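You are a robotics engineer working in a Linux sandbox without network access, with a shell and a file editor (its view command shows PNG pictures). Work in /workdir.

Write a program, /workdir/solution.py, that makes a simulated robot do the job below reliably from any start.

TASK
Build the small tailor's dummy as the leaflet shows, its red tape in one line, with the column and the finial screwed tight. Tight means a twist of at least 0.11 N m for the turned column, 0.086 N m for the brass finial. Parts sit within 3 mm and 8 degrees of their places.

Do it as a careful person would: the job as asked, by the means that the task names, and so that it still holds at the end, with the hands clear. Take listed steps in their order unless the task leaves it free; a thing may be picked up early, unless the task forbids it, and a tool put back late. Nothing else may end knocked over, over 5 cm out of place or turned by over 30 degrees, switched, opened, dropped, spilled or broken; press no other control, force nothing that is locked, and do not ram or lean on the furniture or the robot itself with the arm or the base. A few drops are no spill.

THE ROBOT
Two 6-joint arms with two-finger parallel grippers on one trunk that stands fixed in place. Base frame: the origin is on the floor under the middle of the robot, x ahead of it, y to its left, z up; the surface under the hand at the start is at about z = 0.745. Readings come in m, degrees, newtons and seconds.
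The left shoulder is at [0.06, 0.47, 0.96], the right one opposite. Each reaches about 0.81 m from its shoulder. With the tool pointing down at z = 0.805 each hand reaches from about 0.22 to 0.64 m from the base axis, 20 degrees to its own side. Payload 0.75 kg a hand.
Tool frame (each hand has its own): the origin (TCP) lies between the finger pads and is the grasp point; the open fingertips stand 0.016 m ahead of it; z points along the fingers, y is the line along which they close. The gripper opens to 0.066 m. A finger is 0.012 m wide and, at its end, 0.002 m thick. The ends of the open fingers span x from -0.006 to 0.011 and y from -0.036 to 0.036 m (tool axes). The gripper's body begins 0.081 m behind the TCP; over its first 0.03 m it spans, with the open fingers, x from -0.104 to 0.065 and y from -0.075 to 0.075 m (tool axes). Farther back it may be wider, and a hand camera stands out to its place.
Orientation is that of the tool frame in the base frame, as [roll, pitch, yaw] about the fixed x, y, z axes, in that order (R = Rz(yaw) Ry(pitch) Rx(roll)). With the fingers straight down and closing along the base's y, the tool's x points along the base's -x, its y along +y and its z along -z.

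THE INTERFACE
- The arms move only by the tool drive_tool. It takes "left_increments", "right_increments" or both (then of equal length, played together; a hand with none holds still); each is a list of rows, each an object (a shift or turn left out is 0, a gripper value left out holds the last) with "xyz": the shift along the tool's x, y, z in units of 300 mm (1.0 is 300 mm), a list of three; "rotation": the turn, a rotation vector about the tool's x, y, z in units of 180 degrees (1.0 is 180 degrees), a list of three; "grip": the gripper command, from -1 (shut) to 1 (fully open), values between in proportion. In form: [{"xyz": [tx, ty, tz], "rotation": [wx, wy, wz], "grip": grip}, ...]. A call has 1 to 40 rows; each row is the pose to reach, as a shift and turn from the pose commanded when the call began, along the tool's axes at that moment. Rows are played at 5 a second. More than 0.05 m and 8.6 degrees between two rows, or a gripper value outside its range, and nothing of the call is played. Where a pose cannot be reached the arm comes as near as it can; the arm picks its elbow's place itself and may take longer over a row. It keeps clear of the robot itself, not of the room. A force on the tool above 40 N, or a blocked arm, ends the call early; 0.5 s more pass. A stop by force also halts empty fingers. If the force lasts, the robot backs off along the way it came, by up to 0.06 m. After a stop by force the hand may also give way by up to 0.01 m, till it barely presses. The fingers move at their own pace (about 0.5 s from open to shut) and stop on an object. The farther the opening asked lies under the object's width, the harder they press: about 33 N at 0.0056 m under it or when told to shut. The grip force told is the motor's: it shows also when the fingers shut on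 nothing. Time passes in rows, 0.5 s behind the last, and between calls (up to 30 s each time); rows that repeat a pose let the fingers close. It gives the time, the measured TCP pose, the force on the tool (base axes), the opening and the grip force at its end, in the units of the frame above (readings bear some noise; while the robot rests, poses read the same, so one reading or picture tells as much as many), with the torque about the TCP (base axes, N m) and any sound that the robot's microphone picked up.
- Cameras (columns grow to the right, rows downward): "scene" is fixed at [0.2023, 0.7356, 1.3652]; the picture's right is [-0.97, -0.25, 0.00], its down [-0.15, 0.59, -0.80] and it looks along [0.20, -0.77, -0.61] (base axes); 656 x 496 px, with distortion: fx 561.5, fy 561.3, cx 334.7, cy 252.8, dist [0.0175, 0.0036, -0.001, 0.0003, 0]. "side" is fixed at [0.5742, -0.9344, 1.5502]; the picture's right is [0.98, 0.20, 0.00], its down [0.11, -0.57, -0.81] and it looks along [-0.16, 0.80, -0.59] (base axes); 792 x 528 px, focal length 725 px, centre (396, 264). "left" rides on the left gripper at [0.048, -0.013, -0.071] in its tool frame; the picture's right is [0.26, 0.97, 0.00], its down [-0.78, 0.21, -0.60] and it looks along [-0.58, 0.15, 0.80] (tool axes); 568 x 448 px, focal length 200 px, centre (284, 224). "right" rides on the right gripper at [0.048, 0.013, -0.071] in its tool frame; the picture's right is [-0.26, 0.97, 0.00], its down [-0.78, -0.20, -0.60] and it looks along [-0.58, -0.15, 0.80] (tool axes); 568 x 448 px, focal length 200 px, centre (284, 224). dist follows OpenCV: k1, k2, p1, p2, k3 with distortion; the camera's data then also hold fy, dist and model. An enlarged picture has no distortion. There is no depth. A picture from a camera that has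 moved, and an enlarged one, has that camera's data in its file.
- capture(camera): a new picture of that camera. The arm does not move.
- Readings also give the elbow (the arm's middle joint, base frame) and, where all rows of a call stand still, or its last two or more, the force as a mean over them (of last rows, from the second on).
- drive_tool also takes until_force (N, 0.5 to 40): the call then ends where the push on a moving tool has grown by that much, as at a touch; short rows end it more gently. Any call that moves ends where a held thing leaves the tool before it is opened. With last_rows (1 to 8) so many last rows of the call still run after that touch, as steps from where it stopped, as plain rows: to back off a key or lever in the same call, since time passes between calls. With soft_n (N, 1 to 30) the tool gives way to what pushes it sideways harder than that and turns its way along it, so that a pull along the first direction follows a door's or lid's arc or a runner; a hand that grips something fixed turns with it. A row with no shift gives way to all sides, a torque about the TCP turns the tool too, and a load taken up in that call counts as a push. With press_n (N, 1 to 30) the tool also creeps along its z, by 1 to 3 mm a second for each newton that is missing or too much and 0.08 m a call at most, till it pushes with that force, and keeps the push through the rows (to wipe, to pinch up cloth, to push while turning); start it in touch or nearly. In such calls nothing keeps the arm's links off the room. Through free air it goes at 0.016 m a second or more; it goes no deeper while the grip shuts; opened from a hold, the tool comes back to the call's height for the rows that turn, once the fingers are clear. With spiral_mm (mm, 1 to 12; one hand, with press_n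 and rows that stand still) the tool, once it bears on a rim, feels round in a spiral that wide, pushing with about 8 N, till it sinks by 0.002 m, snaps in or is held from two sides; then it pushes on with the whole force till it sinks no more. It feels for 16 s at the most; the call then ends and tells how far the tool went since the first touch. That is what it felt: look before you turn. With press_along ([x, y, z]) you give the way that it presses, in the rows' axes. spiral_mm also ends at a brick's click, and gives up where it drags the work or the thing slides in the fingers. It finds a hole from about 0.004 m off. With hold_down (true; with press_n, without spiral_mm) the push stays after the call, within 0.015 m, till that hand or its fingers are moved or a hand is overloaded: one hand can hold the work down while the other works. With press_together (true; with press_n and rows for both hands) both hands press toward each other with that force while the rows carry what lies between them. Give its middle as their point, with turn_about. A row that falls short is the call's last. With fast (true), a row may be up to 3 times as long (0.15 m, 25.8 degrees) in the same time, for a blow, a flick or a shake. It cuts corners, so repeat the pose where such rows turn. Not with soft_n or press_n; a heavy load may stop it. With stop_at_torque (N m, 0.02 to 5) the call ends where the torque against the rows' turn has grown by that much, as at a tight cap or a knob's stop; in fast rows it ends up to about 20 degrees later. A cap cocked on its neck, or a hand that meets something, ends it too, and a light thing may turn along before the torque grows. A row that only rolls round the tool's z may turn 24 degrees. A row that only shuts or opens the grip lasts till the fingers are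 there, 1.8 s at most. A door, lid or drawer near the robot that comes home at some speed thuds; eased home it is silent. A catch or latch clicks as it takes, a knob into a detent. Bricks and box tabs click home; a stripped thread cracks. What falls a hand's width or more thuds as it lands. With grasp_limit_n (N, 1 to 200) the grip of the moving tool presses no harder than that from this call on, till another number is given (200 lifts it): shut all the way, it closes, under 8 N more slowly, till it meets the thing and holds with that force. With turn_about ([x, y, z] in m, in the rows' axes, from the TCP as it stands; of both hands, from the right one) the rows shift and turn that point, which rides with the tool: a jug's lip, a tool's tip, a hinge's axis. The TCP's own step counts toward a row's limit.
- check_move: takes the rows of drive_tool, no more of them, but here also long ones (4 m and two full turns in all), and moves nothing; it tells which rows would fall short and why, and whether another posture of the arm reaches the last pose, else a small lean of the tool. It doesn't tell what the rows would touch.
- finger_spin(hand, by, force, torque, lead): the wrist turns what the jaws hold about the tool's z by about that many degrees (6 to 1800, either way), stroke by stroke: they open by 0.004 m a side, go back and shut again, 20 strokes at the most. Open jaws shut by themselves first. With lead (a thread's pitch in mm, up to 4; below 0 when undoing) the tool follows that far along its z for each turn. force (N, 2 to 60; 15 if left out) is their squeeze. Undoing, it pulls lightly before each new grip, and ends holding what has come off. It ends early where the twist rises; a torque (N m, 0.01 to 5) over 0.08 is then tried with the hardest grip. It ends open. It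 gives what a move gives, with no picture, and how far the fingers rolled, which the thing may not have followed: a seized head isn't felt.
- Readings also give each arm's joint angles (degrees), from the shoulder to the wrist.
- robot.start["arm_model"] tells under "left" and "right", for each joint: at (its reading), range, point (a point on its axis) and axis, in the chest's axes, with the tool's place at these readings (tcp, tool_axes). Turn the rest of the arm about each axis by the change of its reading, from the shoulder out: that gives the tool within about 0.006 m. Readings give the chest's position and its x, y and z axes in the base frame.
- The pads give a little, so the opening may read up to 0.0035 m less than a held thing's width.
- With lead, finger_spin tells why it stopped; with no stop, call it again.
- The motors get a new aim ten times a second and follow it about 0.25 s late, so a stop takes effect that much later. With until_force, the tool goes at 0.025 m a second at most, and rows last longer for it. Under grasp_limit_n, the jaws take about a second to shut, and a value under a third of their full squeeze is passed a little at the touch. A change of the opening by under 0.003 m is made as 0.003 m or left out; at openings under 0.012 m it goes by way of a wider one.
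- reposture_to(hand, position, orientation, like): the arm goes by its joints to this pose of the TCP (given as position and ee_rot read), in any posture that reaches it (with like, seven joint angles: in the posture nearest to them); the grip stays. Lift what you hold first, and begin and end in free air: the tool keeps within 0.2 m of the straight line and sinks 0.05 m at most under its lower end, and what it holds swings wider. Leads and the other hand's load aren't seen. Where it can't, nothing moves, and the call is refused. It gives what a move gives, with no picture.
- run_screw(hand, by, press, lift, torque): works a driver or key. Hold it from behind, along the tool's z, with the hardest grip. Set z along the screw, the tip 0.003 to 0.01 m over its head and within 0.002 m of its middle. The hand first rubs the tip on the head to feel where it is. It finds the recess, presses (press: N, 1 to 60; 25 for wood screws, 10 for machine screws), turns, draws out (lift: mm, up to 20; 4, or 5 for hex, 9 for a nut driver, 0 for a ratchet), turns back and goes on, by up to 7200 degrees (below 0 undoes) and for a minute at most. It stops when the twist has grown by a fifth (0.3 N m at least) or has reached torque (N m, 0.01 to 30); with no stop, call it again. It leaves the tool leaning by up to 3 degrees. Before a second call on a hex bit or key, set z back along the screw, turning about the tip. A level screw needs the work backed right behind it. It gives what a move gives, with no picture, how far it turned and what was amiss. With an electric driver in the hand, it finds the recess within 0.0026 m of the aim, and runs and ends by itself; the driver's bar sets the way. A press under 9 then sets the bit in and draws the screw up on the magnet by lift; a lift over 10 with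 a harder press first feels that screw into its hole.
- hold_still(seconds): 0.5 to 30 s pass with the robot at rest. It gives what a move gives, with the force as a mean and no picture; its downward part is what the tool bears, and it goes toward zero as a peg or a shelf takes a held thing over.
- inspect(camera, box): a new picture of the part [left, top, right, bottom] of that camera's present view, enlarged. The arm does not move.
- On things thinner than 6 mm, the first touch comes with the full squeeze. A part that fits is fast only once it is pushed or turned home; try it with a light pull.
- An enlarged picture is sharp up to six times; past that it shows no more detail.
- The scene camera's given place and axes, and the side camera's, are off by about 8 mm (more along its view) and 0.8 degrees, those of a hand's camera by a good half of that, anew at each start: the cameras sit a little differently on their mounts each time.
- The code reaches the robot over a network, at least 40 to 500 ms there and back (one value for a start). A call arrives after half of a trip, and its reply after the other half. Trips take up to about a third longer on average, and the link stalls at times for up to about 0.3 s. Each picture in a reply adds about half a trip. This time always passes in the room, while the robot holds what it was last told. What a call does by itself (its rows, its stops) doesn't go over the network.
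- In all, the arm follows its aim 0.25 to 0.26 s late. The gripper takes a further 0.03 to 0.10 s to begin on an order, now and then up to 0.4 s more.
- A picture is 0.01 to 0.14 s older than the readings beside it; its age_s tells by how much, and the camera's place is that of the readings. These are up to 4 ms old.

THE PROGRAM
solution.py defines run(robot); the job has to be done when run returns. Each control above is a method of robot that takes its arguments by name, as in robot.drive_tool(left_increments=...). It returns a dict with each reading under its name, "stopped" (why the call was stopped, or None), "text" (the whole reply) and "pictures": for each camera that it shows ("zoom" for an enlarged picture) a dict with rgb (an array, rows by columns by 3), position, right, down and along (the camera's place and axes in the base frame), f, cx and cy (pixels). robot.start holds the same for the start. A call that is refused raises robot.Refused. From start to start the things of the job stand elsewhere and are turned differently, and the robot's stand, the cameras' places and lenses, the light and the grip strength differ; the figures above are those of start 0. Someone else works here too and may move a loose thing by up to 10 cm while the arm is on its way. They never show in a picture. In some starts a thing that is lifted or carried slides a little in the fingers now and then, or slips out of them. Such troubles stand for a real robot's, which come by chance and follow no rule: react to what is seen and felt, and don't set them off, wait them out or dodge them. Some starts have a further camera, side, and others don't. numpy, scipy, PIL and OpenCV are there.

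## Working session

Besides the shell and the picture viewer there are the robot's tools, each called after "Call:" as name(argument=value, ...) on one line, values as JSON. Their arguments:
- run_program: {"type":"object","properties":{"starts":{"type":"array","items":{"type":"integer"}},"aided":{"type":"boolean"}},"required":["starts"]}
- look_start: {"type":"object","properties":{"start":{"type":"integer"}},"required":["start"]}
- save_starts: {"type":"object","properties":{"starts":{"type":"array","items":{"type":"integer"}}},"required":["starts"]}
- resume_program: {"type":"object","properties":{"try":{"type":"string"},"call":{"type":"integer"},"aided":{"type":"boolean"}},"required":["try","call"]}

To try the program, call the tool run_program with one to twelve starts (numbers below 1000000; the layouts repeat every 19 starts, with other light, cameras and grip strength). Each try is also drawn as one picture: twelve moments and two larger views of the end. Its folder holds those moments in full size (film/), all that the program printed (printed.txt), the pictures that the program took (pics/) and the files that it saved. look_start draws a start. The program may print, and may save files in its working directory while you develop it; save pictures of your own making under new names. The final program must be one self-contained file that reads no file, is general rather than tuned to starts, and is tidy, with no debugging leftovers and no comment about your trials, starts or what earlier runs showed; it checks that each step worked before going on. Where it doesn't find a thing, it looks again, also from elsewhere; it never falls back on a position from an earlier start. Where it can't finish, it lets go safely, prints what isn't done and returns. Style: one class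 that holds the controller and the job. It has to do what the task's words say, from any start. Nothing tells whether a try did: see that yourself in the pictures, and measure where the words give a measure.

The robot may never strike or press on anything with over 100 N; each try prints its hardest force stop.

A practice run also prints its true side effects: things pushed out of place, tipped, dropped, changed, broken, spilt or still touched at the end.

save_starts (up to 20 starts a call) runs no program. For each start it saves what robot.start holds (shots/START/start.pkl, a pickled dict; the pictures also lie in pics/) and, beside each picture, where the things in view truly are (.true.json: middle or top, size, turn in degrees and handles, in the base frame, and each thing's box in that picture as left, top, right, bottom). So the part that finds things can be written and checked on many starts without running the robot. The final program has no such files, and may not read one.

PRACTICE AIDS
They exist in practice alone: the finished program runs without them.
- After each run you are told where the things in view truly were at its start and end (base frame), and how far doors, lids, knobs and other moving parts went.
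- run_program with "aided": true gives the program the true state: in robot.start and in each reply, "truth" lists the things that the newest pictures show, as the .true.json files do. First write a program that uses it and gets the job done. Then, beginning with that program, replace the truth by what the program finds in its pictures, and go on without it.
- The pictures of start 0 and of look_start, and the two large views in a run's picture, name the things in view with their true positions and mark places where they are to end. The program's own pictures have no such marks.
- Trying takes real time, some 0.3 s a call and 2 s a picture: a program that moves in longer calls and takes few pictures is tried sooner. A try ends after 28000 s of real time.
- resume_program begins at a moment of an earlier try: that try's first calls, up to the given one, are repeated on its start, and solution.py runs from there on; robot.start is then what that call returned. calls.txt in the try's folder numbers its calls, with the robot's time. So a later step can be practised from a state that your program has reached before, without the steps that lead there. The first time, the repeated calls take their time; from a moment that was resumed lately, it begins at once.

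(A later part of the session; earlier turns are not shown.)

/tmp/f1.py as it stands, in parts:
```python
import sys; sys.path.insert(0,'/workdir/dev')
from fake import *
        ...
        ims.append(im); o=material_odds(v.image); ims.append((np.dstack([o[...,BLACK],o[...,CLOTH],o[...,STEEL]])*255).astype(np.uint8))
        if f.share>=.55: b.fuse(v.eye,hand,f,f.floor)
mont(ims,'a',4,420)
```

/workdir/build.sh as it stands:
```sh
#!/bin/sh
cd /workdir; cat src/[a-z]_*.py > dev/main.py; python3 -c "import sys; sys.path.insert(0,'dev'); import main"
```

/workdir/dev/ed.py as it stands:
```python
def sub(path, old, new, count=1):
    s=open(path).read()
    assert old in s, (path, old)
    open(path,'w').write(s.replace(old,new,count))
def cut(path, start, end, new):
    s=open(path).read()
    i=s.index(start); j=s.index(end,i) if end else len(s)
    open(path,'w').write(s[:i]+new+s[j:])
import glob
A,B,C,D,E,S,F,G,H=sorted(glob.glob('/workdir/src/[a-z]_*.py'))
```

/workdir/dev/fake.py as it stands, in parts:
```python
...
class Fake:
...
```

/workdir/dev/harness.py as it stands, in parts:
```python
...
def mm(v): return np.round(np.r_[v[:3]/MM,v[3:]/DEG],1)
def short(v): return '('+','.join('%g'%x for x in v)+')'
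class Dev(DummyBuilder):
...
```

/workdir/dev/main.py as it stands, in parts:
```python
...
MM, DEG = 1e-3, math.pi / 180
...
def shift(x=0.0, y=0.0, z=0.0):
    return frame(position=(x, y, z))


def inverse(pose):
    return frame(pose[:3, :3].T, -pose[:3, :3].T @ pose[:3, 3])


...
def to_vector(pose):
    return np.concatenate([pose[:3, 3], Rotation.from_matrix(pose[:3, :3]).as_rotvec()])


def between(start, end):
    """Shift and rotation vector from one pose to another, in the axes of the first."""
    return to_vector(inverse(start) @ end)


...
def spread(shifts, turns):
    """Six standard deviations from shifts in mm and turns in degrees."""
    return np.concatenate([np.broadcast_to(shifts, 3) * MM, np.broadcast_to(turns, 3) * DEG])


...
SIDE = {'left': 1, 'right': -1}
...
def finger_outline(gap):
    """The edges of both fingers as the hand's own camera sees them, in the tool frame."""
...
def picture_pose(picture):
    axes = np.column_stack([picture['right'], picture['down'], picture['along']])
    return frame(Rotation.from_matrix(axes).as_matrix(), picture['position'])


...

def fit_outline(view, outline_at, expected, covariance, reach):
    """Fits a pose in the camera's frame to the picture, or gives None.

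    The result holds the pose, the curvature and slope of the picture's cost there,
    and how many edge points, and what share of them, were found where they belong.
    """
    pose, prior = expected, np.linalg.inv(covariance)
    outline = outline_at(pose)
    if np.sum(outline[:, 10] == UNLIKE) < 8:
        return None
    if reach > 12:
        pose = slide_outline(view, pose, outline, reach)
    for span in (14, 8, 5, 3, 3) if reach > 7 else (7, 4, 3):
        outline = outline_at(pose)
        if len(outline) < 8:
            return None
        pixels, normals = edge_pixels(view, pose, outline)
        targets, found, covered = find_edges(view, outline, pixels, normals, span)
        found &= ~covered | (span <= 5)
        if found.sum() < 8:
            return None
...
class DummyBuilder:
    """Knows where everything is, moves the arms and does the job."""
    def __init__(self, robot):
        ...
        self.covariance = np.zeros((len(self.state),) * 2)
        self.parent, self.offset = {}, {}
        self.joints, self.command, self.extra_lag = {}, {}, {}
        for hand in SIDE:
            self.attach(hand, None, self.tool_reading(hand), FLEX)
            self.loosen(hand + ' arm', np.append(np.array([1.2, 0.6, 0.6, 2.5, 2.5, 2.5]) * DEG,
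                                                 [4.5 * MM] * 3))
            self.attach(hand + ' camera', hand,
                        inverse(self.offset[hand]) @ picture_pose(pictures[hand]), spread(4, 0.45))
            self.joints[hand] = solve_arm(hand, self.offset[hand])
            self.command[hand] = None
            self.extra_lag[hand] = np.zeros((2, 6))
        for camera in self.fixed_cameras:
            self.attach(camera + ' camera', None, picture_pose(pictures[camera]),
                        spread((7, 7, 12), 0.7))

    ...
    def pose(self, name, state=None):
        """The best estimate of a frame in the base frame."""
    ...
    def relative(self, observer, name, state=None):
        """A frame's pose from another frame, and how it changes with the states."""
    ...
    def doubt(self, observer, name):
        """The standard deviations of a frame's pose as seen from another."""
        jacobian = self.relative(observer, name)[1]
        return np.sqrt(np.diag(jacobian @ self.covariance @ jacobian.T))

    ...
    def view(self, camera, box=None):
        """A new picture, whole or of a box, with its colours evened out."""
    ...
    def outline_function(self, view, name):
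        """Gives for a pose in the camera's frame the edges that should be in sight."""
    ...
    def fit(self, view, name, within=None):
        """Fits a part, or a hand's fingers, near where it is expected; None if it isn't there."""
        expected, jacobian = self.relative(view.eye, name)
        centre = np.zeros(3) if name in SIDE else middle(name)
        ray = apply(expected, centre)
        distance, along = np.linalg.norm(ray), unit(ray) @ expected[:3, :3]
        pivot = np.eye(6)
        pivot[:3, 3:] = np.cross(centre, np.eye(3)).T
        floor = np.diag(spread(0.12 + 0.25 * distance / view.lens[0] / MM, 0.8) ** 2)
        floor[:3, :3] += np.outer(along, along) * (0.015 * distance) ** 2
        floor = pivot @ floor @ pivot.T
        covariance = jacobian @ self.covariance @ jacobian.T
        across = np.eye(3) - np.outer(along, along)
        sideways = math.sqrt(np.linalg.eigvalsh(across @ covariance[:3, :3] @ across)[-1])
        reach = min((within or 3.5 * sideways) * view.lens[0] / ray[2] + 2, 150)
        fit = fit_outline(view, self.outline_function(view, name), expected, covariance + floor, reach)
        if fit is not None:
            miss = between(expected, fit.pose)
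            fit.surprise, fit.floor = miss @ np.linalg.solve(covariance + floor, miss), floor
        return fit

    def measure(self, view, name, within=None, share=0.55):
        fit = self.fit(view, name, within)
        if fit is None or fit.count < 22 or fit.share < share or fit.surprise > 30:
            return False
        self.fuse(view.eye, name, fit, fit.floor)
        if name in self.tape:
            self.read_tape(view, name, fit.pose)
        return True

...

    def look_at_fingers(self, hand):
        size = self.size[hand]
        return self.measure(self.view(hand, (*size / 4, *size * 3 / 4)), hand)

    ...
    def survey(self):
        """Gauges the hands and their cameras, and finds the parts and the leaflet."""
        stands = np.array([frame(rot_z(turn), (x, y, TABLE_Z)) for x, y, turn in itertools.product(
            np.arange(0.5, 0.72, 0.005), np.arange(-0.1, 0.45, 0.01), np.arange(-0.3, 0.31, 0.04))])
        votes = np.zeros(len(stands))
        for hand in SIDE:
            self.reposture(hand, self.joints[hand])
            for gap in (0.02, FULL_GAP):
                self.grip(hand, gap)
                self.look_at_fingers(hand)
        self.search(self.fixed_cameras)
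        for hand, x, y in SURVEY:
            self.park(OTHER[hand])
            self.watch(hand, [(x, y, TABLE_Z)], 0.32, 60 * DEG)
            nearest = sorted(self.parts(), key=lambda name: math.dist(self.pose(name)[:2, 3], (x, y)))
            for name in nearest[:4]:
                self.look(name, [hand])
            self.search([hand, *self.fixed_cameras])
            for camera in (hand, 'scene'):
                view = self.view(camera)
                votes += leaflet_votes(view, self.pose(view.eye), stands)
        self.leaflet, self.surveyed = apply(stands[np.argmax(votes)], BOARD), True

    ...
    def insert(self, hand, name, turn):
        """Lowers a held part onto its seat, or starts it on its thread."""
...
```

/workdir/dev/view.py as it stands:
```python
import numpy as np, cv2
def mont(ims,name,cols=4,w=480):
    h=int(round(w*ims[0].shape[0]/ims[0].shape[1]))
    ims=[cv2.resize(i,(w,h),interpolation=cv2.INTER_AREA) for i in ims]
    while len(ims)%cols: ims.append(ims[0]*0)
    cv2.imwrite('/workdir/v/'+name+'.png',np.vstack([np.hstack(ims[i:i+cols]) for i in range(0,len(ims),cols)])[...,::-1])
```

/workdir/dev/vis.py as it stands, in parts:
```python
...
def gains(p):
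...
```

View /workdir/v/a.png

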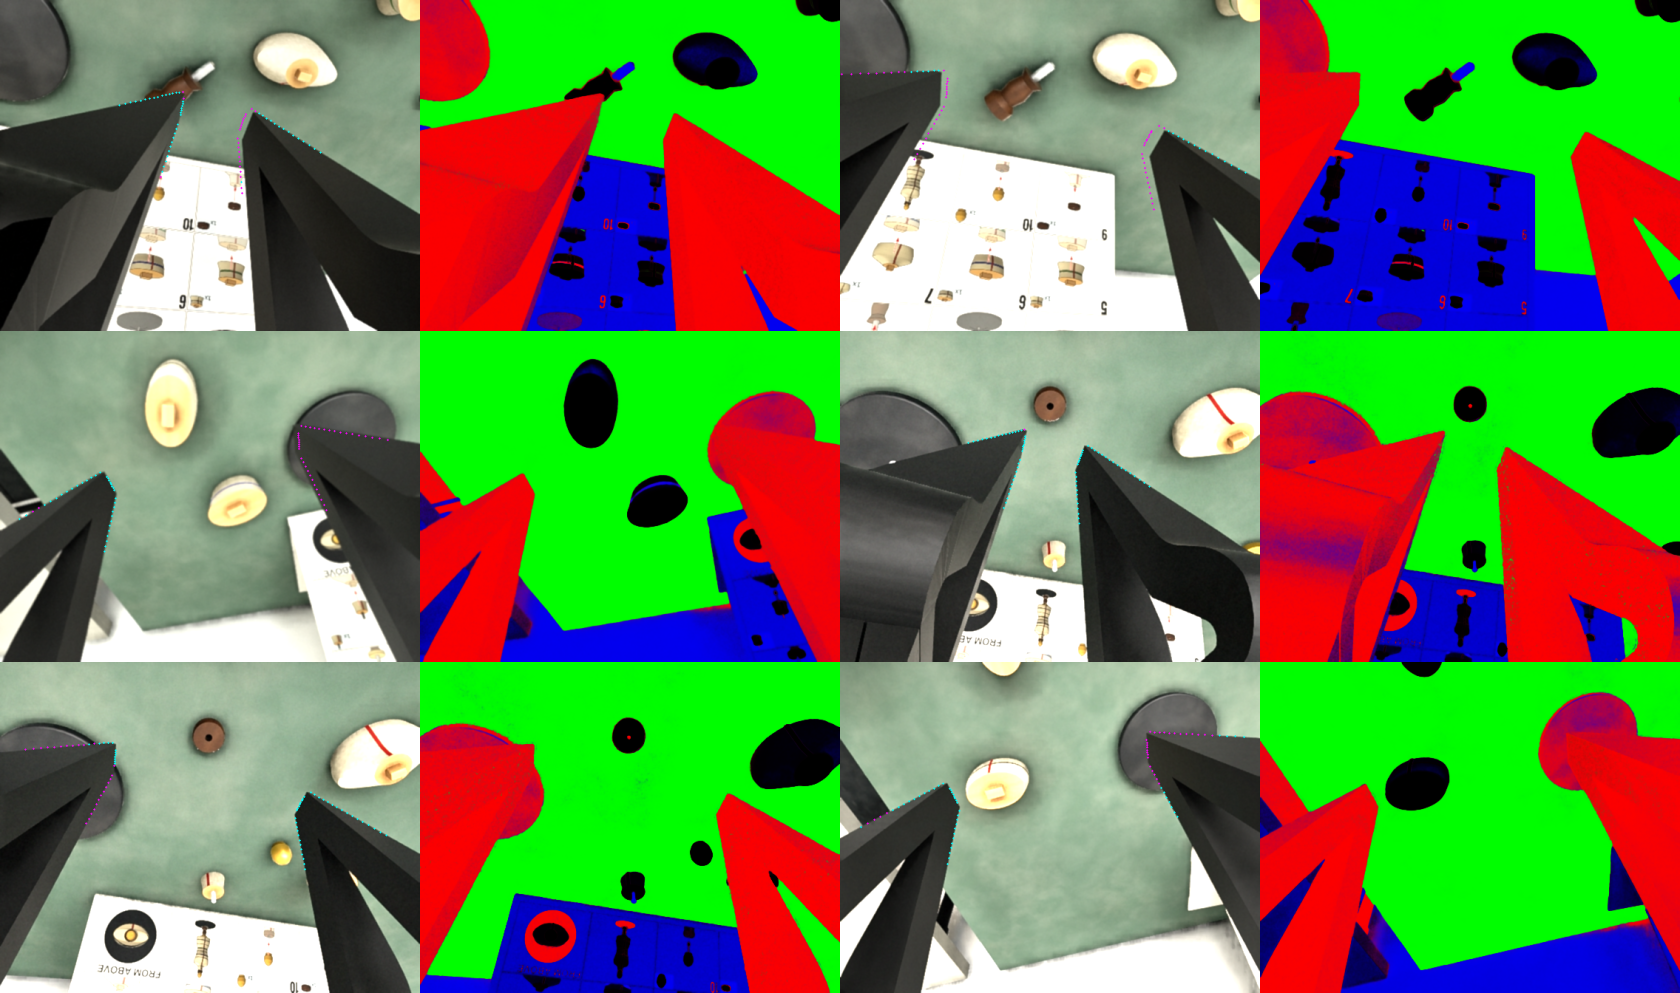

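```bash
cd /workdir; cat > /tmp/e4.py <<'EOF'
import sys; sys.path.insert(0,'/workdir/dev')
from ed import *
sub(B,'def fit_outline(view, outline_at, expected, covariance, reach):','def fit_outline(view, outline_at, expected, covariance, reach, spans):')
sub(B,'''    """Fits a pose in the camera's frame to the picture, or gives None.

''','''    """Fits a pose in the camera's frame to the picture, or gives None.

    The outline may be off by the reach; its edges are sought within ever smaller spans (pixels).
''')
sub(B,'for span in (14, 8, 5, 3, 3) if reach > 7 else (7, 4, 3):','for span in spans:')
sub(C,'''        fit = fit_outline(view, self.outline_function(view, name), expected, covariance + floor, reach)
''','''        spans = (14, 8, 5, 3, 3) if reach > 7 else (7, 4, 3)
        spans = (30, 22, *spans) if name in SIDE else spans
        fit = fit_outline(view, self.outline_function(view, name), expected, covariance + floor,
                          reach, spans)
''')
EOF
python3 /tmp/e4.py && ./build.sh; cat > /tmp/f2.py <<'EOF'
import sys; sys.path.insert(0,'/workdir/dev')
from fake import *
for n in range(19):
    b=Dev(Fake(n)); b.note=lambda *a:None; out=[]
    for hand in SIDE:
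        p=b.robot.start['pictures'][hand]; im=p['rgb'][112:336,142:426]; im=cv2.resize(im,None,fx=2,fy=2,interpolation=cv2.INTER_CUBIC)
        lens=np.array([p['f']*2,(p['cx']-142)*2-.5,(p['cy']-112)*2-.5])
        v=SimpleNamespace(camera=hand,eye=hand+' camera',image=im.astype(np.float32)*b.gains[hand],lens=lens,odds=None)
        f=DummyBuilder.fit(b,v,hand); out.append('%d %.2f %.1f'%(f.count,f.share,f.surprise))
    print(n,out,end=' | ')
EOF
cd /tmp; python3 /tmp/f1.py; python3 /tmp/f2.py
```

```text
{'scene': array([0.97, 0.96, 0.94], dtype=float32), 'right': array([0.99, 0.96, 0.93], dtype=float32), 'left': array([0.92, 0.92, 0.91], dtype=float32), 'side': array([1.01, 1.01, 1.  ], dtype=float32)}
48 0.6666666666666666
40 0.5714285714285714
40 0.5555555555555556
{'scene': array([1.12, 1.09, 1.06], dtype=float32), 'right': array([1.14, 1.08, 1.06], dtype=float32), 'left': array([1.15, 1.08, 1.06], dtype=float32), 'side': array([1.3 , 1.24, 1.2 ], dtype=float32)}
61 0.8472222222222222
39 0.5416666666666666
43 0.5972222222222222
0 ['64 0.91 0.8', '45 0.63 1.7'] | 1 ['53 0.77 1.8', '54 0.76 3.6'] | 2 ['70 0.97 0.9', '71 1.00 1.5'] | 3 ['66 0.93 5.1', '69 0.96 1.8'] | 4 ['70 0.97 1.4', '59 0.86 3.6'] | 5 ['64 0.93 3.7', '64 0.89 1.9'] | 6 ['66 0.97 3.5', '65 0.93 1.8'] | 7 ['28 0.39 0.8', '42 0.58 2.6'] | 8 ['71 0.99 7.4', '72 1.00 0.2'] | 9 ['71 1.00 1.9', '69 0.96 0.5'] | 10 ['24 0.33 1.7', '61 0.85 1.0'] | 11 ['69 0.96 0.3', '72 1.00 2.4'] | 12 ['70 1.00 2.2', '25 0.35 0.9'] | 13 ['66 0.93 0.7', '65 0.90 0.4'] | 14 ['47 0.65 1.9', '43 0.60 0.8'] | 15 ['67 0.93 4.4', '72 1.00 1.1'] | 16 ['47 0.68 3.5', '68 0.94 1.8'] | 17 ['56 0.78 0.6', '70 0.99 1.5'] | 18 ['71 0.99 4.0', '69 0.99 1.8'] | 
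```

```bash
cd /workdir; cat > /tmp/f3.py <<'EOF'
import sys; sys.path.insert(0,'/workdir/dev')
from fake import *
from view import mont
ims=[]
for n,hand in ((7,'left'),(10,'left'),(12,'right'),(0,'right'),(1,'left'),(16,'left')):
    b=Dev(Fake(n)); b.note=lambda *a:None; out=[]
    p=b.robot.start['pictures'][hand]; im=p['rgb'][112:336,142:426]; im=cv2.resize(im,None,fx=2,fy=2,interpolation=cv2.INTER_CUBIC)
    lens=np.array([p['f']*2,(p['cx']-142)*2-.5,(p['cy']-112)*2-.5])
    v=SimpleNamespace(camera=hand,eye=hand+' camera',image=im.astype(np.float32)*b.gains[hand],lens=lens,odds=None)
    expected,J=b.relative(v.eye,hand); cov=J@b.covariance@J.T+np.diag(spread(.2,.8)**2)
    fits=[]
    for dz in (-10,-5,0,5,10):
        f=fit_outline(v,lambda P:finger_outline(b.gap(hand)),shift(z=dz*MM)@expected,cov,60,(14,8,5,3,3)); fits.append(f)
        out.append('%d%s'%(f.count,short(mm(to_vector(f.pose@inverse(expected))))))
    print(n,b.gap(hand),*out)
    f=max(fits,key=lambda f:f.count)
    im=np.clip(v.image*1.6,0,255).astype(np.uint8).copy()
    for u,g in zip(f.pixels,f.good): cv2.circle(im,(int(round(u[0])),int(round(u[1]))),1,(0,255,255) if g else (255,0,255),-1)
    ims.append(im)
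mont(ims,'a',3,520)
EOF
cd /tmp; python3 /tmp/f3.py
```

```text
7 0.0659 58(0.8,-0.4,-9.5,-0.5,-0.1,0.6) 58(0.8,-0.4,-9.5,-0.5,-0.1,0.6) 28(3,-1,-0.5,-0.2,0.2,-0.1) 27(4.1,-1.6,3.5,-0.2,0.3,-0.1) 26(5.4,-2.3,8,-0.2,0.3,-0.2)
10 0.066 51(0.6,-2.3,-9.9,0.1,-0.2,0.2) 48(0.4,-2.4,-9.8,0.1,-0.1,0.3) 29(2.6,-3.7,-3.5,-0.3,0,0) 24(3.8,-4.6,3,-0.1,0.2,-0.2) 24(5.3,-5.5,8.2,-0.1,0.2,-0.3)
12 0.0659 59(-1.1,0.4,-13.3,-0.1,-0.3,0.3) 42(-0.2,-1.7,-9,-0.5,-0,0.9) 24(1.7,-2.9,-1.5,-0.1,0.2,-0) 24(2.7,-4.2,2.8,-0,0.3,-0) 25(3.9,-5.4,7.1,0.1,0.3,-0)
0 0.066 63(1,2.7,-9,-0,0.1,0.3) 46(0,2,-6.4,-0.1,0.2,-0.1) 44(-0.5,1,-4.4,-0.5,0.1,-0.4) 25(-2.5,0.3,4.3,-0.3,-0.1,0.1) 25(-3.8,-0.4,8.9,-0.4,-0.1,0.3)
1 0.066 52(-2.3,-0.6,-4.6,-0.4,-0.3,-0.1) 52(-2.4,-0.6,-4.6,-0.4,-0.3,-0.1) 40(-2,-1.2,-3,-0.5,-0.2,0.1) 28(-0.5,-1.7,3.6,-0.3,-0.1,-0.3) 24(1.8,-2,9.2,-0.3,-0,-0.3)
16 0.0659 68(-2.9,4.4,-8.9,-0.1,-0.1,-0.2) 68(-3,4.4,-8.9,-0.1,-0.1,-0.2) 30(-0.6,2.4,-1.5,-0.6,-0.2,0.3) 27(0.8,2.3,5.1,-0.3,-0,-0.1) 26(2,1.7,9.7,-0.3,0,-0.1)
```

View /workdir/v/a.png

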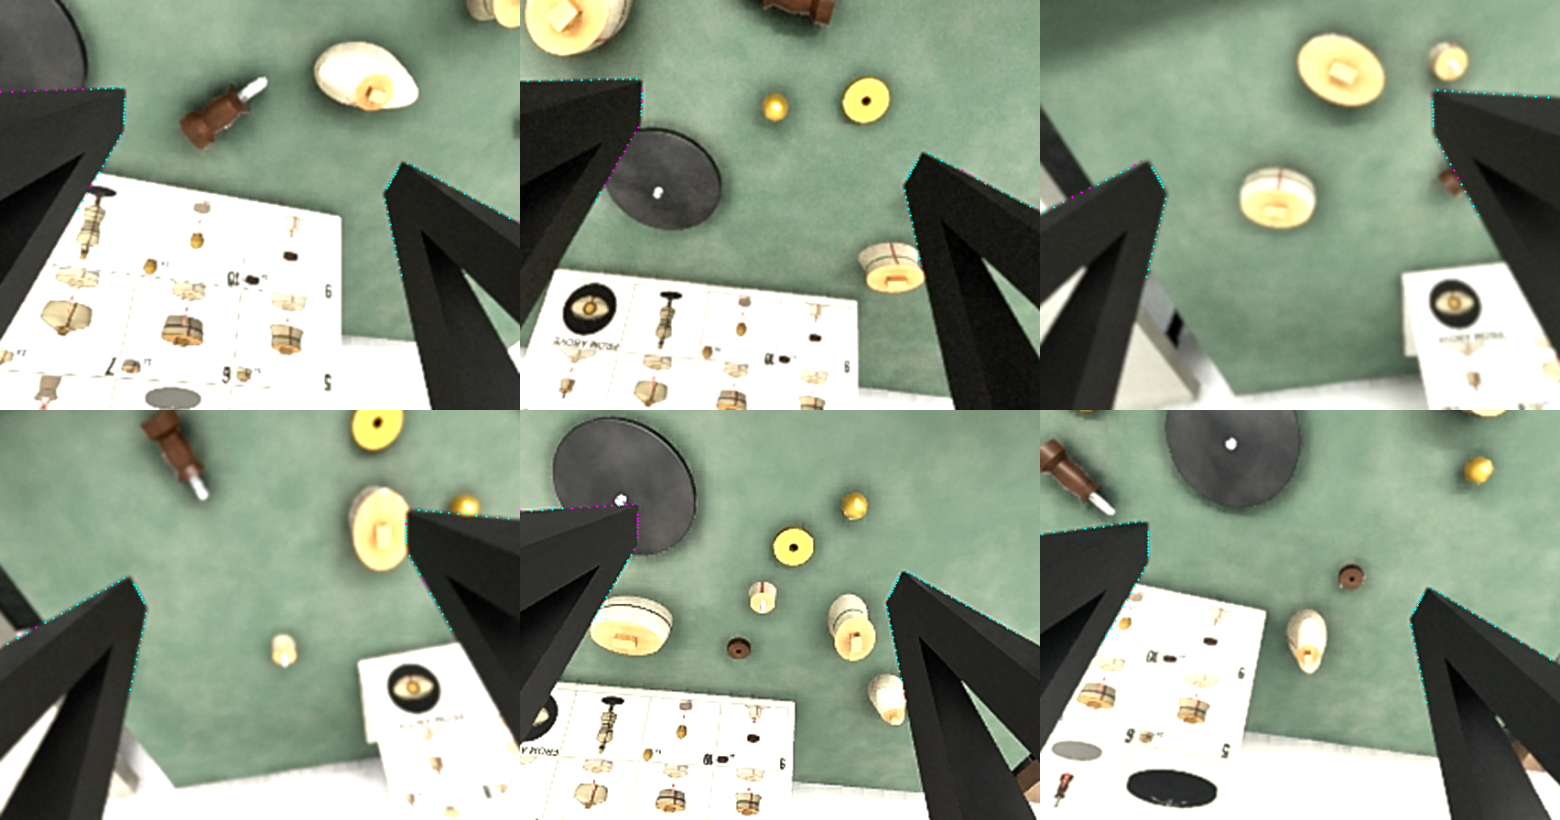

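```bash
cd /workdir; cat > /tmp/e5.py <<'EOF'
import sys; sys.path.insert(0,'/workdir/dev')
from ed import *
sub(B,'def fit_outline(view, outline_at, expected, covariance, reach, spans):','def fit_outline(view, outline_at, expected, covariance, reach):')
sub(B,'''    The outline may be off by the reach; its edges are sought within ever smaller spans (pixels).
''','')
sub(B,'for span in spans:','for span in (14, 8, 5, 3, 3) if reach > 7 else (7, 4, 3):')
cut(C,'''        spans = (14, 8''','''    def measure(''','''        depths = (0, -0.005, 0.005, -0.01, 0.01, -0.015, 0.015) if name in SIDE else (0,)
        outline_at = self.outline_function(view, name)
        fits = [fit_outline(view, outline_at, shift(z=depth) @ expected, covariance + floor, reach)
                for depth in depths]
        fit = max(filter(None, fits), key=lambda fit: fit.count, default=None)
        if fit is not None:
            miss = between(expected, fit.pose)
            fit.surprise, fit.floor = miss @ np.linalg.solve(covariance + floor, miss), floor
        return fit

''')
cut(C,'''    def look_at_fingers(''',None,'''    def gauge_camera(self, hand):
        """Looks at a hand's fingers as long as it is unclear where its camera sits."""
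        if self.doubt(hand + ' camera', hand)[:3].max() > 1.15 * MM:
            size = self.size[hand]
            self.measure(self.view(hand, (*size / 4, *size * 3 / 4)), hand, share=0.75)

''')
sub(C,"picture_pose(pictures[hand]), spread(4, 0.45))","picture_pose(pictures[hand]),\n                        spread((4, 4, 7), 0.45))")
sub(S,'self.look_at_fingers(hand)','self.gauge_camera(hand)')
sub(S,'''0.32, 60 * DEG)
            nearest''','''0.32, 60 * DEG)
            self.gauge_camera(hand)
            nearest''')
EOF
python3 /tmp/e5.py && ./build.sh; cd /tmp; sed -i "s/        if f.share>=.55: b.fuse(v.eye,hand,f,f.floor)/        if f.share>=.75: b.fuse(v.eye,hand,f,f.floor); print('   ',mm(b.doubt(v.eye,hand)))/" f1.py; python3 /tmp/f1.py; python3 /tmp/f2.py
```

```text
{'scene': array([0.97, 0.96, 0.94], dtype=float32), 'right': array([0.99, 0.96, 0.93], dtype=float32), 'left': array([0.92, 0.92, 0.91], dtype=float32), 'side': array([1.01, 1.01, 1.  ], dtype=float32)}
71 0.9861111111111112
    [0.7 0.3 1.1 0.4 0.4 0.4]
58 0.8656716417910447
    [0.5 0.2 0.7 0.4 0.4 0.4]
41 0.5694444444444444
{'scene': array([1.12, 1.09, 1.06], dtype=float32), 'right': array([1.14, 1.08, 1.06], dtype=float32), 'left': array([1.15, 1.08, 1.06], dtype=float32), 'side': array([1.3 , 1.24, 1.2 ], dtype=float32)}
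71 0.9861111111111112
    [0.8 0.3 1.2 0.4 0.4 0.4]
48 0.6666666666666666
43 0.5972222222222222
0 ['65 0.93 0.8', '62 0.91 2.3'] | 1 ['52 0.75 1.1', '55 0.79 1.8'] | 2 ['70 0.97 0.8', '71 1.00 1.5'] | 3 ['66 0.93 3.6', '69 0.96 1.3'] | 4 ['70 0.97 1.3', '59 0.86 2.6'] | 5 ['65 0.94 1.6', '64 0.89 1.0'] | 6 ['66 0.97 3.2', '65 0.93 1.3'] | 7 ['58 0.87 2.6', '42 0.58 1.9'] | 8 ['71 0.99 4.4', '72 1.00 0.1'] | 9 ['71 1.00 0.9', '70 0.97 0.5'] | 10 ['51 0.76 2.4', '61 0.85 0.9'] | 11 ['70 0.97 0.2', '72 1.00 2.3'] | 12 ['70 1.00 1.7', '59 0.89 3.8'] | 13 ['66 0.93 0.7', '65 0.90 0.4'] | 14 ['48 0.67 1.1', '43 0.60 0.8'] | 15 ['68 0.94 4.4', '72 1.00 1.0'] | 16 ['68 1.00 3.4', '69 0.96 1.6'] | 17 ['62 0.86 0.6', '70 0.99 1.2'] | 18 ['71 0.99 2.0', '69 0.99 1.2'] | 
```

```bash
cd /workdir; sed -i 's/> 1.15 \* MM/> 0.9 * MM/' src/c_filter.py; ./build.sh
```

```text
(no output)
```

Call:
run_program(starts=[7,8,14,15,16,17], aided=true)

```text
start 7: the program ran to its end; ended at 1534 s after 1150 calls; force stops 0; side effects: none; picture: runs/031_start7/film.png
truly, at the start (base frame, m): dummy foot middle [0.493, 0.039, 0.76], turned 11.0 degrees; brass collar middle [0.369, 0.24, 0.75], turned 155.0 degrees; hip block middle [0.383, -0.145, 0.772], turned -21.0 degrees; waist block middle [0.338, 0.402, 0.77], turned 16.0 degrees; chest block middle [0.533, -0.106, 0.768], turned 105.0 degrees; shoulder block middle [0.443, 0.331, 0.771], turned 89.0 degrees; neck block middle [0.307, 0.101, 0.764], turned 94.0 degrees; neck disc middle [0.436, 0.524, 0.75], turned 93.0 degrees; turned column middle [0.494, 0.224, 0.761], turned 141.0 degrees; brass finial middle [0.197, 0.505, 0.759], turned -102.0 degrees; leaflet middle [0.696, 0.171, 0.878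], turned -90.0 degrees
truly, at the end (base frame, m): dummy foot middle [0.388, 0.168, 0.76], turned -11.0 degrees; brass collar middle [0.388, 0.168, 0.827], turned 148.0 degrees; hip block middle [0.389, 0.167, 0.86], turned -122.0 degrees; waist block middle [0.389, 0.167, 0.902], turned -122.0 degrees; chest block middle [0.386, 0.169, 0.941], turned -123.0 degrees; shoulder block middle [0.387, 0.168, 0.981], turned -123.0 degrees; neck block middle [0.389, 0.167, 1.016], turned -123.0 degrees; neck disc middle [0.388, 0.167, 1.024], turned 52.0 degrees; turned column middle [0.388, 0.168, 0.808], turned -74.0 degrees; brass finial middle [0.389, 0.167, 1.044], turned 12.0 degrees; new rubber middle [0.344, -0.74, 0.765], turned -90.0 degrees; wooden rest middle [0.344, -0.74, 0.753], turned -90.0 degrees; clamp bar middle [0.44, -0.74, 0.751], turned -87.0 degrees
[89 t99] survey neck(2.2,0.3,-0.1,-7.4,0)* leaflet (1,9,-1) cpu 28
The dummy is built.
[1150 t1533] end cpu 106 hip -122 wai -122 che -123 sho -123 nec -123

start 8: the program ran to its end; ended at 216 s after 153 calls; force stops 0; side effects: none; picture: runs/031_start8/film.png
truly, at the start (base frame, m): dummy foot middle [0.263, 0.228, 0.76], turned -91.0 degrees; brass collar middle [0.258, 0.376, 0.75], turned -76.0 degrees; hip block middle [0.435, -0.03, 0.772], turned -85.0 degrees; waist block middle [0.535, 0.39, 0.77], turned -83.0 degrees; chest block middle [0.24, 0.059, 0.768], turned 19.0 degrees; shoulder block middle [0.414, 0.454, 0.771], turned -20.0 degrees; neck block middle [0.455, 0.253, 0.764], turned 88.0 degrees; neck disc middle [0.217, 0.481, 0.75], turned 134.0 degrees; turned column middle [0.524, 0.152, 0.761], turned -125.0 degrees; brass finial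 middle [0.441, 0.377, 0.759], turned -29.0 degrees; leaflet middle [0.704, 0.132, 0.878], turned -84.0 degrees
truly, at the end (base frame, m): dummy foot middle [0.263, 0.228, 0.76], turned -91.0 degrees; brass collar middle [0.258, 0.376, 0.75], turned -76.0 degrees; hip block middle [0.436, -0.031, 0.772], turned -86.0 degrees; waist block middle [0.535, 0.39, 0.77], turned -83.0 degrees; chest block middle [0.24, 0.059, 0.768], turned 19.0 degrees; shoulder block middle [0.414, 0.454, 0.771], turned -20.0 degrees; neck block middle [0.455, 0.253, 0.764], turned 88.0 degrees; neck disc middle [0.217, 0.481, 0.75], turned 134.0 degrees; turned column middle [0.572, 0.082, 0.761], turned 141.0 degrees; brass finial middle [0.441, 0.377, 0.759], turned -29.0 degrees; new rubber middle [0.344, -0.74, 0.765], turned -90.0 degrees; wooden rest middle [0.344, -0.74, 0.753], turned -90.0 degrees; clamp bar middle [0.44, -0.74, 0.751], turned -87.0 degrees
[108 t135] survey neck(-0.7,0.6,-0,0.7,0)* leaflet (-3,-2,-0) cpu 41
[129 t170] recover Trouble('the left arm was stopped: stopped in row 5 (left hand): the held thing left the tool; the commanded pose is now the measured one') move_joints:1087 < travel:1200 < go:1203 < put:1558
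Trouble: the left arm was stopped: stopped in row 5 (left hand): the held thing left the tool; the commanded pose is now the measured one.
[129 t170] forget column(-45.3,70.2,93.9,96.4,-0.8) put_back
[144 t194] recover Trouble('no hand can fit the column from where it is') add:1823 < build:1852
Trouble: no hand can fit the column from where it is.
[149 t207] recover Trouble('no hand can fit the column from where it is') add:1823 < build:1852
Trouble: no hand can fit the column from where it is.
[151 t207] recover Trouble('no hand can fit the column from where it is') add:1823 < build:1852
Trouble: no hand can fit the column from where it is.
[153 t207] recover Trouble('no hand can fit the column from where it is') add:1823 < build:1852
[153 t207] EXC RuntimeError('enough') build:107 < run:1885 < job:67 < launch:114
[153 t207] end cpu 53 hip -86 wai -83 che 19 sho -20 nec 88

start 14: the program ran to its end; ended at 833 s after 725 calls; force stops 0; side effects: none; picture: runs/031_start14/film.png
truly, at the start (base frame, m): dummy foot middle [0.476, -0.073, 0.76], turned 65.0 degrees; brass collar middle [0.548, 0.392, 0.75], turned -133.0 degrees; hip block middle [0.452, -0.307, 0.772], turned -92.0 degrees; waist block middle [0.546, 0.264, 0.77], turned 2.0 degrees; chest block middle [0.29, -0.243, 0.768], turned -4.0 degrees; shoulder block middle [0.377, 0.235, 0.771], turned -52.0 degrees; neck block middle [0.589, 0.115, 0.764], turned -51.0 degrees; neck disc middle [0.393, 0.07, 0.75], turned 158.0 degrees; turned column middle [0.285, 0.03, 0.761], turned -90.0 degrees; brass finial middle [0.517, 0.185, 0.759], turned 33.0 degrees; leaflet middle [0.753, 0.161, 0.878], turned -95.0 degrees
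truly, at the end (base frame, m): dummy foot middle [0.35, 0.124, 0.76], turned 66.0 degrees; brass collar middle [0.547, 0.392, 0.75], turned -128.0 degrees; hip block middle [0.452, -0.307, 0.772], turned -92.0 degrees; waist block middle [0.546, 0.264, 0.77], turned 2.0 degrees; chest block middle [0.29, -0.243, 0.768], turned -4.0 degrees; shoulder block middle [0.377, 0.235, 0.771], turned -52.0 degrees; neck block middle [0.589, 0.115, 0.764], turned -51.0 degrees; neck disc middle [0.277, 0.216, 0.75], turned 153.0 degrees; turned column middle [0.35, 0.124, 0.808], turned 167.0 degrees; brass finial middle [0.517, 0.185, 0.759], turned 33.0 degrees; leaflet middle [0.753, 0.161, 0.878], turned -95.0 degrees; new rubber middle [0.394, -0.84, 0.765], turned -90.0 degrees; wooden rest middle [0.394, -0.84, 0.753], turned -90.0 degrees
[93 t80] survey foot(1,4.9,-0.1,0,0) column(1.1,4.6,0.1,-0.2,0.3) collar(-0.2,4.9,0,0,0.1) hip(1.8,4.6,0.5,0.1,0) waist(-0,4.9,-0,0.2,0) shoulder(0.1,4.6,0.5,0.7,0) neck(0.9,5.3,0,-2.2,0) disc(0.2,4.1,-0.3,0,0) finial(0.1,5.4,0.5,0,0) leaflet (-2,1,2) cpu 25
[119 t113] recover Trouble('the right arm was stopped: out of reach') move_joints:1087 < move:1099 < put:1560 < relay:1572
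Trouble: the right arm was stopped: out of reach.
[165 t173] recover Trouble('the right arm was stopped: out of reach') creep:1106 < put:1561 < relay:1572
Trouble: the right arm was stopped: out of reach.
[328 t373] recover Trouble('the left arm was stopped: stopped in row 5 (left hand): the held thing left the tool; the commanded pose is now the measured one') move_joints:1087 < travel:1200 < go:1203 < insert:1684 < add:1829
Trouble: the left arm was stopped: stopped in row 5 (left hand): the held thing left the tool; the commanded pose is now the measured one.
[328 t373] forget column(45.4,81.5,87.2,-4.3,-92.2) put_back
[489 t542] recover Trouble('the right arm was stopped: stopped in row 27 (right hand): the held thing left the tool; the commanded pose is now the measured one') move_joints:1087 < travel:1200 < go:1203 < put:1558
Trouble: the right arm was stopped: stopped in row 27 (right hand): the held thing left the tool; the commanded pose is now the measured one.
[489 t542] forget column(7.7,0.9,30.4,0,12.5) put_back
[725 t832] recover Trouble('the left arm was stopped: stopped in row 3 (left hand): the held thing left the tool; the commanded pose is now the measured one') move_joints:1087 < travel:1200 < go:1203 < insert:1684 < add:1829
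[725 t832] EXC RuntimeError('enough') build:107 < run:1885 < job:67 < launch:114
[725 t832] end cpu 81 hip -92 wai 2 che -4 sho -52 nec -51

start 15: the program ran to its end; ended at 1429 s after 1152 calls; force stops 0; side effects: none; picture: runs/031_start15/film.png
truly, at the start (base frame, m): dummy foot middle [0.343, 0.323, 0.76], turned -7.0 degrees; brass collar middle [0.308, 0.105, 0.75], turned -62.0 degrees; hip block middle [0.513, -0.05, 0.772], turned 152.0 degrees; waist block middle [0.298, 0.487, 0.77], turned 151.0 degrees; chest block middle [0.369, -0.015, 0.768], turned 17.0 degrees; shoulder block middle [0.425, 0.552, 0.771], turned 160.0 degrees; neck block middle [0.465, 0.335, 0.764], turned 3.0 degrees; neck disc middle [0.4, 0.201, 0.75], turned -85.0 degrees; turned column middle [0.496, 0.21, 0.761], turned -88.0 degrees; brass finial middle [0.454, 0.08, 0.759], turned -156.0 degrees; leaflet middle [0.642, 0.244, 0.878], turned -92.0 degrees
truly, at the end (base frame, m): dummy foot middle [0.317, 0.242, 0.76], turned -4.0 degrees; brass collar middle [0.317, 0.242, 0.827], turned -37.0 degrees; hip block middle [0.318, 0.241, 0.86], turned -111.0 degrees; waist block middle [0.318, 0.241, 0.902], turned -111.0 degrees; chest block middle [0.315, 0.242, 0.941], turned -111.0 degrees; shoulder block middle [0.316, 0.241, 0.981], turned -111.0 degrees; neck block middle [0.318, 0.241, 1.016], turned -112.0 degrees; neck disc middle [0.317, 0.24, 1.024], turned -99.0 degrees; turned column middle [0.317, 0.242, 0.808], turned -95.0 degrees; brass finial middle [0.318, 0.241, 1.044], turned 141.0 degrees; new rubber middle [0.344, -0.74, 0.765], turned -90.0 degrees; wooden rest middle [0.344, -0.74, 0.753], turned -90.0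 degrees; clamp bar middle [0.44, -0.74, 0.751], turned -87.0 degrees; leaflet middle [0.642, 0.244, 0.878], turned -92.0 degrees
[94 t94] survey leaflet (-1,-7,1) cpu 28
[911 t1110] forget finial(1.9,0.3,-7.3,0,-1.6) regrip
[911 t1110] recover Trouble('the finial has come off its thread') regrip:1748 < screw:1797 < add:1831
Trouble: the finial has come off its thread.
The dummy is built.
[1152 t1429] end cpu 104 hip -111 wai -111 che -111 sho -111 nec -112

start 16: the program ran to its end; ended at 1308 s after 1405 calls; force stops 0; side effects: none; picture: runs/031_start16/film.png
truly, at the start (base frame, m): dummy foot middle [0.395, 0.34, 0.76], turned -28.0 degrees; brass collar middle [0.375, 0.197, 0.75], turned 13.0 degrees; hip block middle [0.286, 0.02, 0.772], turned 101.0 degrees; waist block middle [0.296, 0.546, 0.77], turned 55.0 degrees; chest block middle [0.376, -0.154, 0.768], turned -95.0 degrees; shoulder block middle [0.619, 0.462, 0.771], turned 13.0 degrees; neck block middle [0.3, 0.119, 0.764], turned -15.0 degrees; neck disc middle [0.519, 0.496, 0.75], turned 88.0 degrees; turned column middle [0.466, 0.19, 0.761], turned 50.0 degrees; brass finial middle [0.372, 0.586, 0.759], turned -141.0 degrees; leaflet middle [0.678, 0.188, 0.878], turned -92.0 degrees
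truly, at the end (base frame, m): dummy foot middle [0.347, 0.23, 0.76], turned -30.0 degrees; brass collar middle [0.348, 0.23, 0.827], turned 30.0 degrees; hip block middle [0.349, 0.23, 0.86], turned -112.0 degrees; waist block middle [0.348, 0.23, 0.902], turned -113.0 degrees; chest block middle [0.345, 0.232, 0.941], turned -112.0 degrees; shoulder block middle [0.346, 0.232, 0.981], turned -112.0 degrees; neck block middle [0.348, 0.231, 1.016], turned -111.0 degrees; neck disc middle [0.349, 0.231, 1.024], turned 51.0 degrees; turned column middle [0.347, 0.23, 0.808], turned -122.0 degrees; brass finial middle [0.268, 0.808, 0.759], turned -137.0 degrees; new rubber middle [0.344, -0.74, 0.765], turned -90.0 degrees; wooden rest middle [0.344, -0.74, 0.753], turned -90.0 degrees
[86 t87] survey leaflet (-2,-1,1) cpu 39
[201 t209] recover Trouble('the left arm was stopped: stopped in row 4 (left hand): the held thing left the tool; the commanded pose is now the measured one') move_joints:1087 < move:1099 < put:1560 < relay:1572
Trouble: the left arm was stopped: stopped in row 4 (left hand): the held thing left the tool; the commanded pose is now the measured one.
[201 t209] forget chest(-2,-1.8,6.5,0.7,0.2) put_back
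[859 t920] recover Trouble('the left arm was stopped: stopped in row 15 (left hand): the held thing left the tool; the commanded pose is now the measured one') move_joints:1087 < travel:1200 < go:1203 < insert:1684 < add:1829
Trouble: the left arm was stopped: stopped in row 15 (left hand): the held thing left the tool; the commanded pose is now the measured one.
[859 t920] forget finial(100.4,-233,289.5,-71.4,-107.3) put_back
[1041 t1048] recover Trouble('the finial is nowhere to be seen') hunt:1333 < add:1818 < build:1852
Trouble: the finial is nowhere to be seen.
[1223 t1177] recover Trouble('the finial is nowhere to be seen') hunt:1333 < add:1818 < build:1852
Trouble: the finial is nowhere to be seen.
[1405 t1307] recover Trouble('the finial is nowhere to be seen') hunt:1333 < add:1818 < build:1852
[1405 t1307] EXC RuntimeError('enough') build:107 < run:1885 < job:67 < launch:114
[1405 t1307] end cpu 163 hip -112 wai -113 che -112 sho -112 nec -111

start 17: the program ran to its end; ended at 1370 s after 1136 calls; force stops 0; side effects: none; picture: runs/031_start17/film.png
truly, at the start (base frame, m): dummy foot middle [0.309, 0.126, 0.76], turned -157.0 degrees; brass collar middle [0.598, 0.279, 0.75], turned 38.0 degrees; hip block middle [0.526, -0.088, 0.772], turned -94.0 degrees; waist block middle [0.398, 0.269, 0.77], turned 155.0 degrees; chest block middle [0.329, -0.161, 0.768], turned 155.0 degrees; shoulder block middle [0.654, 0.374, 0.771], turned -88.0 degrees; neck block middle [0.499, -0.002, 0.764], turned 59.0 degrees; neck disc middle [0.515, 0.327, 0.75], turned 111.0 degrees; turned column middle [0.475, 0.16, 0.761], turned 77.0 degrees; brass finial middle [0.549, 0.13, 0.759], turned -102.0 degrees
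truly, at the end (base frame, m): dummy foot middle [0.308, 0.127, 0.76], turned -157.0 degrees; brass collar middle [0.307, 0.127, 0.827], turned -1.0 degrees; hip block middle [0.308, 0.126, 0.86], turned -117.0 degrees; waist block middle [0.307, 0.126, 0.902], turned -117.0 degrees; chest block middle [0.304, 0.128, 0.941], turned -117.0 degrees; shoulder block middle [0.304, 0.127, 0.981], turned -117.0 degrees; neck block middle [0.306, 0.126, 1.016], turned -118.0 degrees; neck disc middle [0.306, 0.126, 1.024], turned 94.0 degrees; turned column middle [0.308, 0.127, 0.808], turned -94.0 degrees; brass finial middle [0.306, 0.126, 1.044], turned 161.0 degrees; new rubber middle [0.394, -0.84, 0.765], turned -90.0 degrees; wooden rest middle [0.394, -0.84, 0.753], turned -90.0 degrees; clamp bar middle [0.49, -0.84, 0.751], turned -87.0 degrees
[108 t92] survey column(-1,-4.3,-0.1,0,0) neck(0.2,-3.3,0,2.8,0)* leaflet (-2,-8,1) cpu 24
The dummy is built.
[1136 t1369] end cpu 97 hip -117 wai -117 che -117 sho -117 nec -118
```

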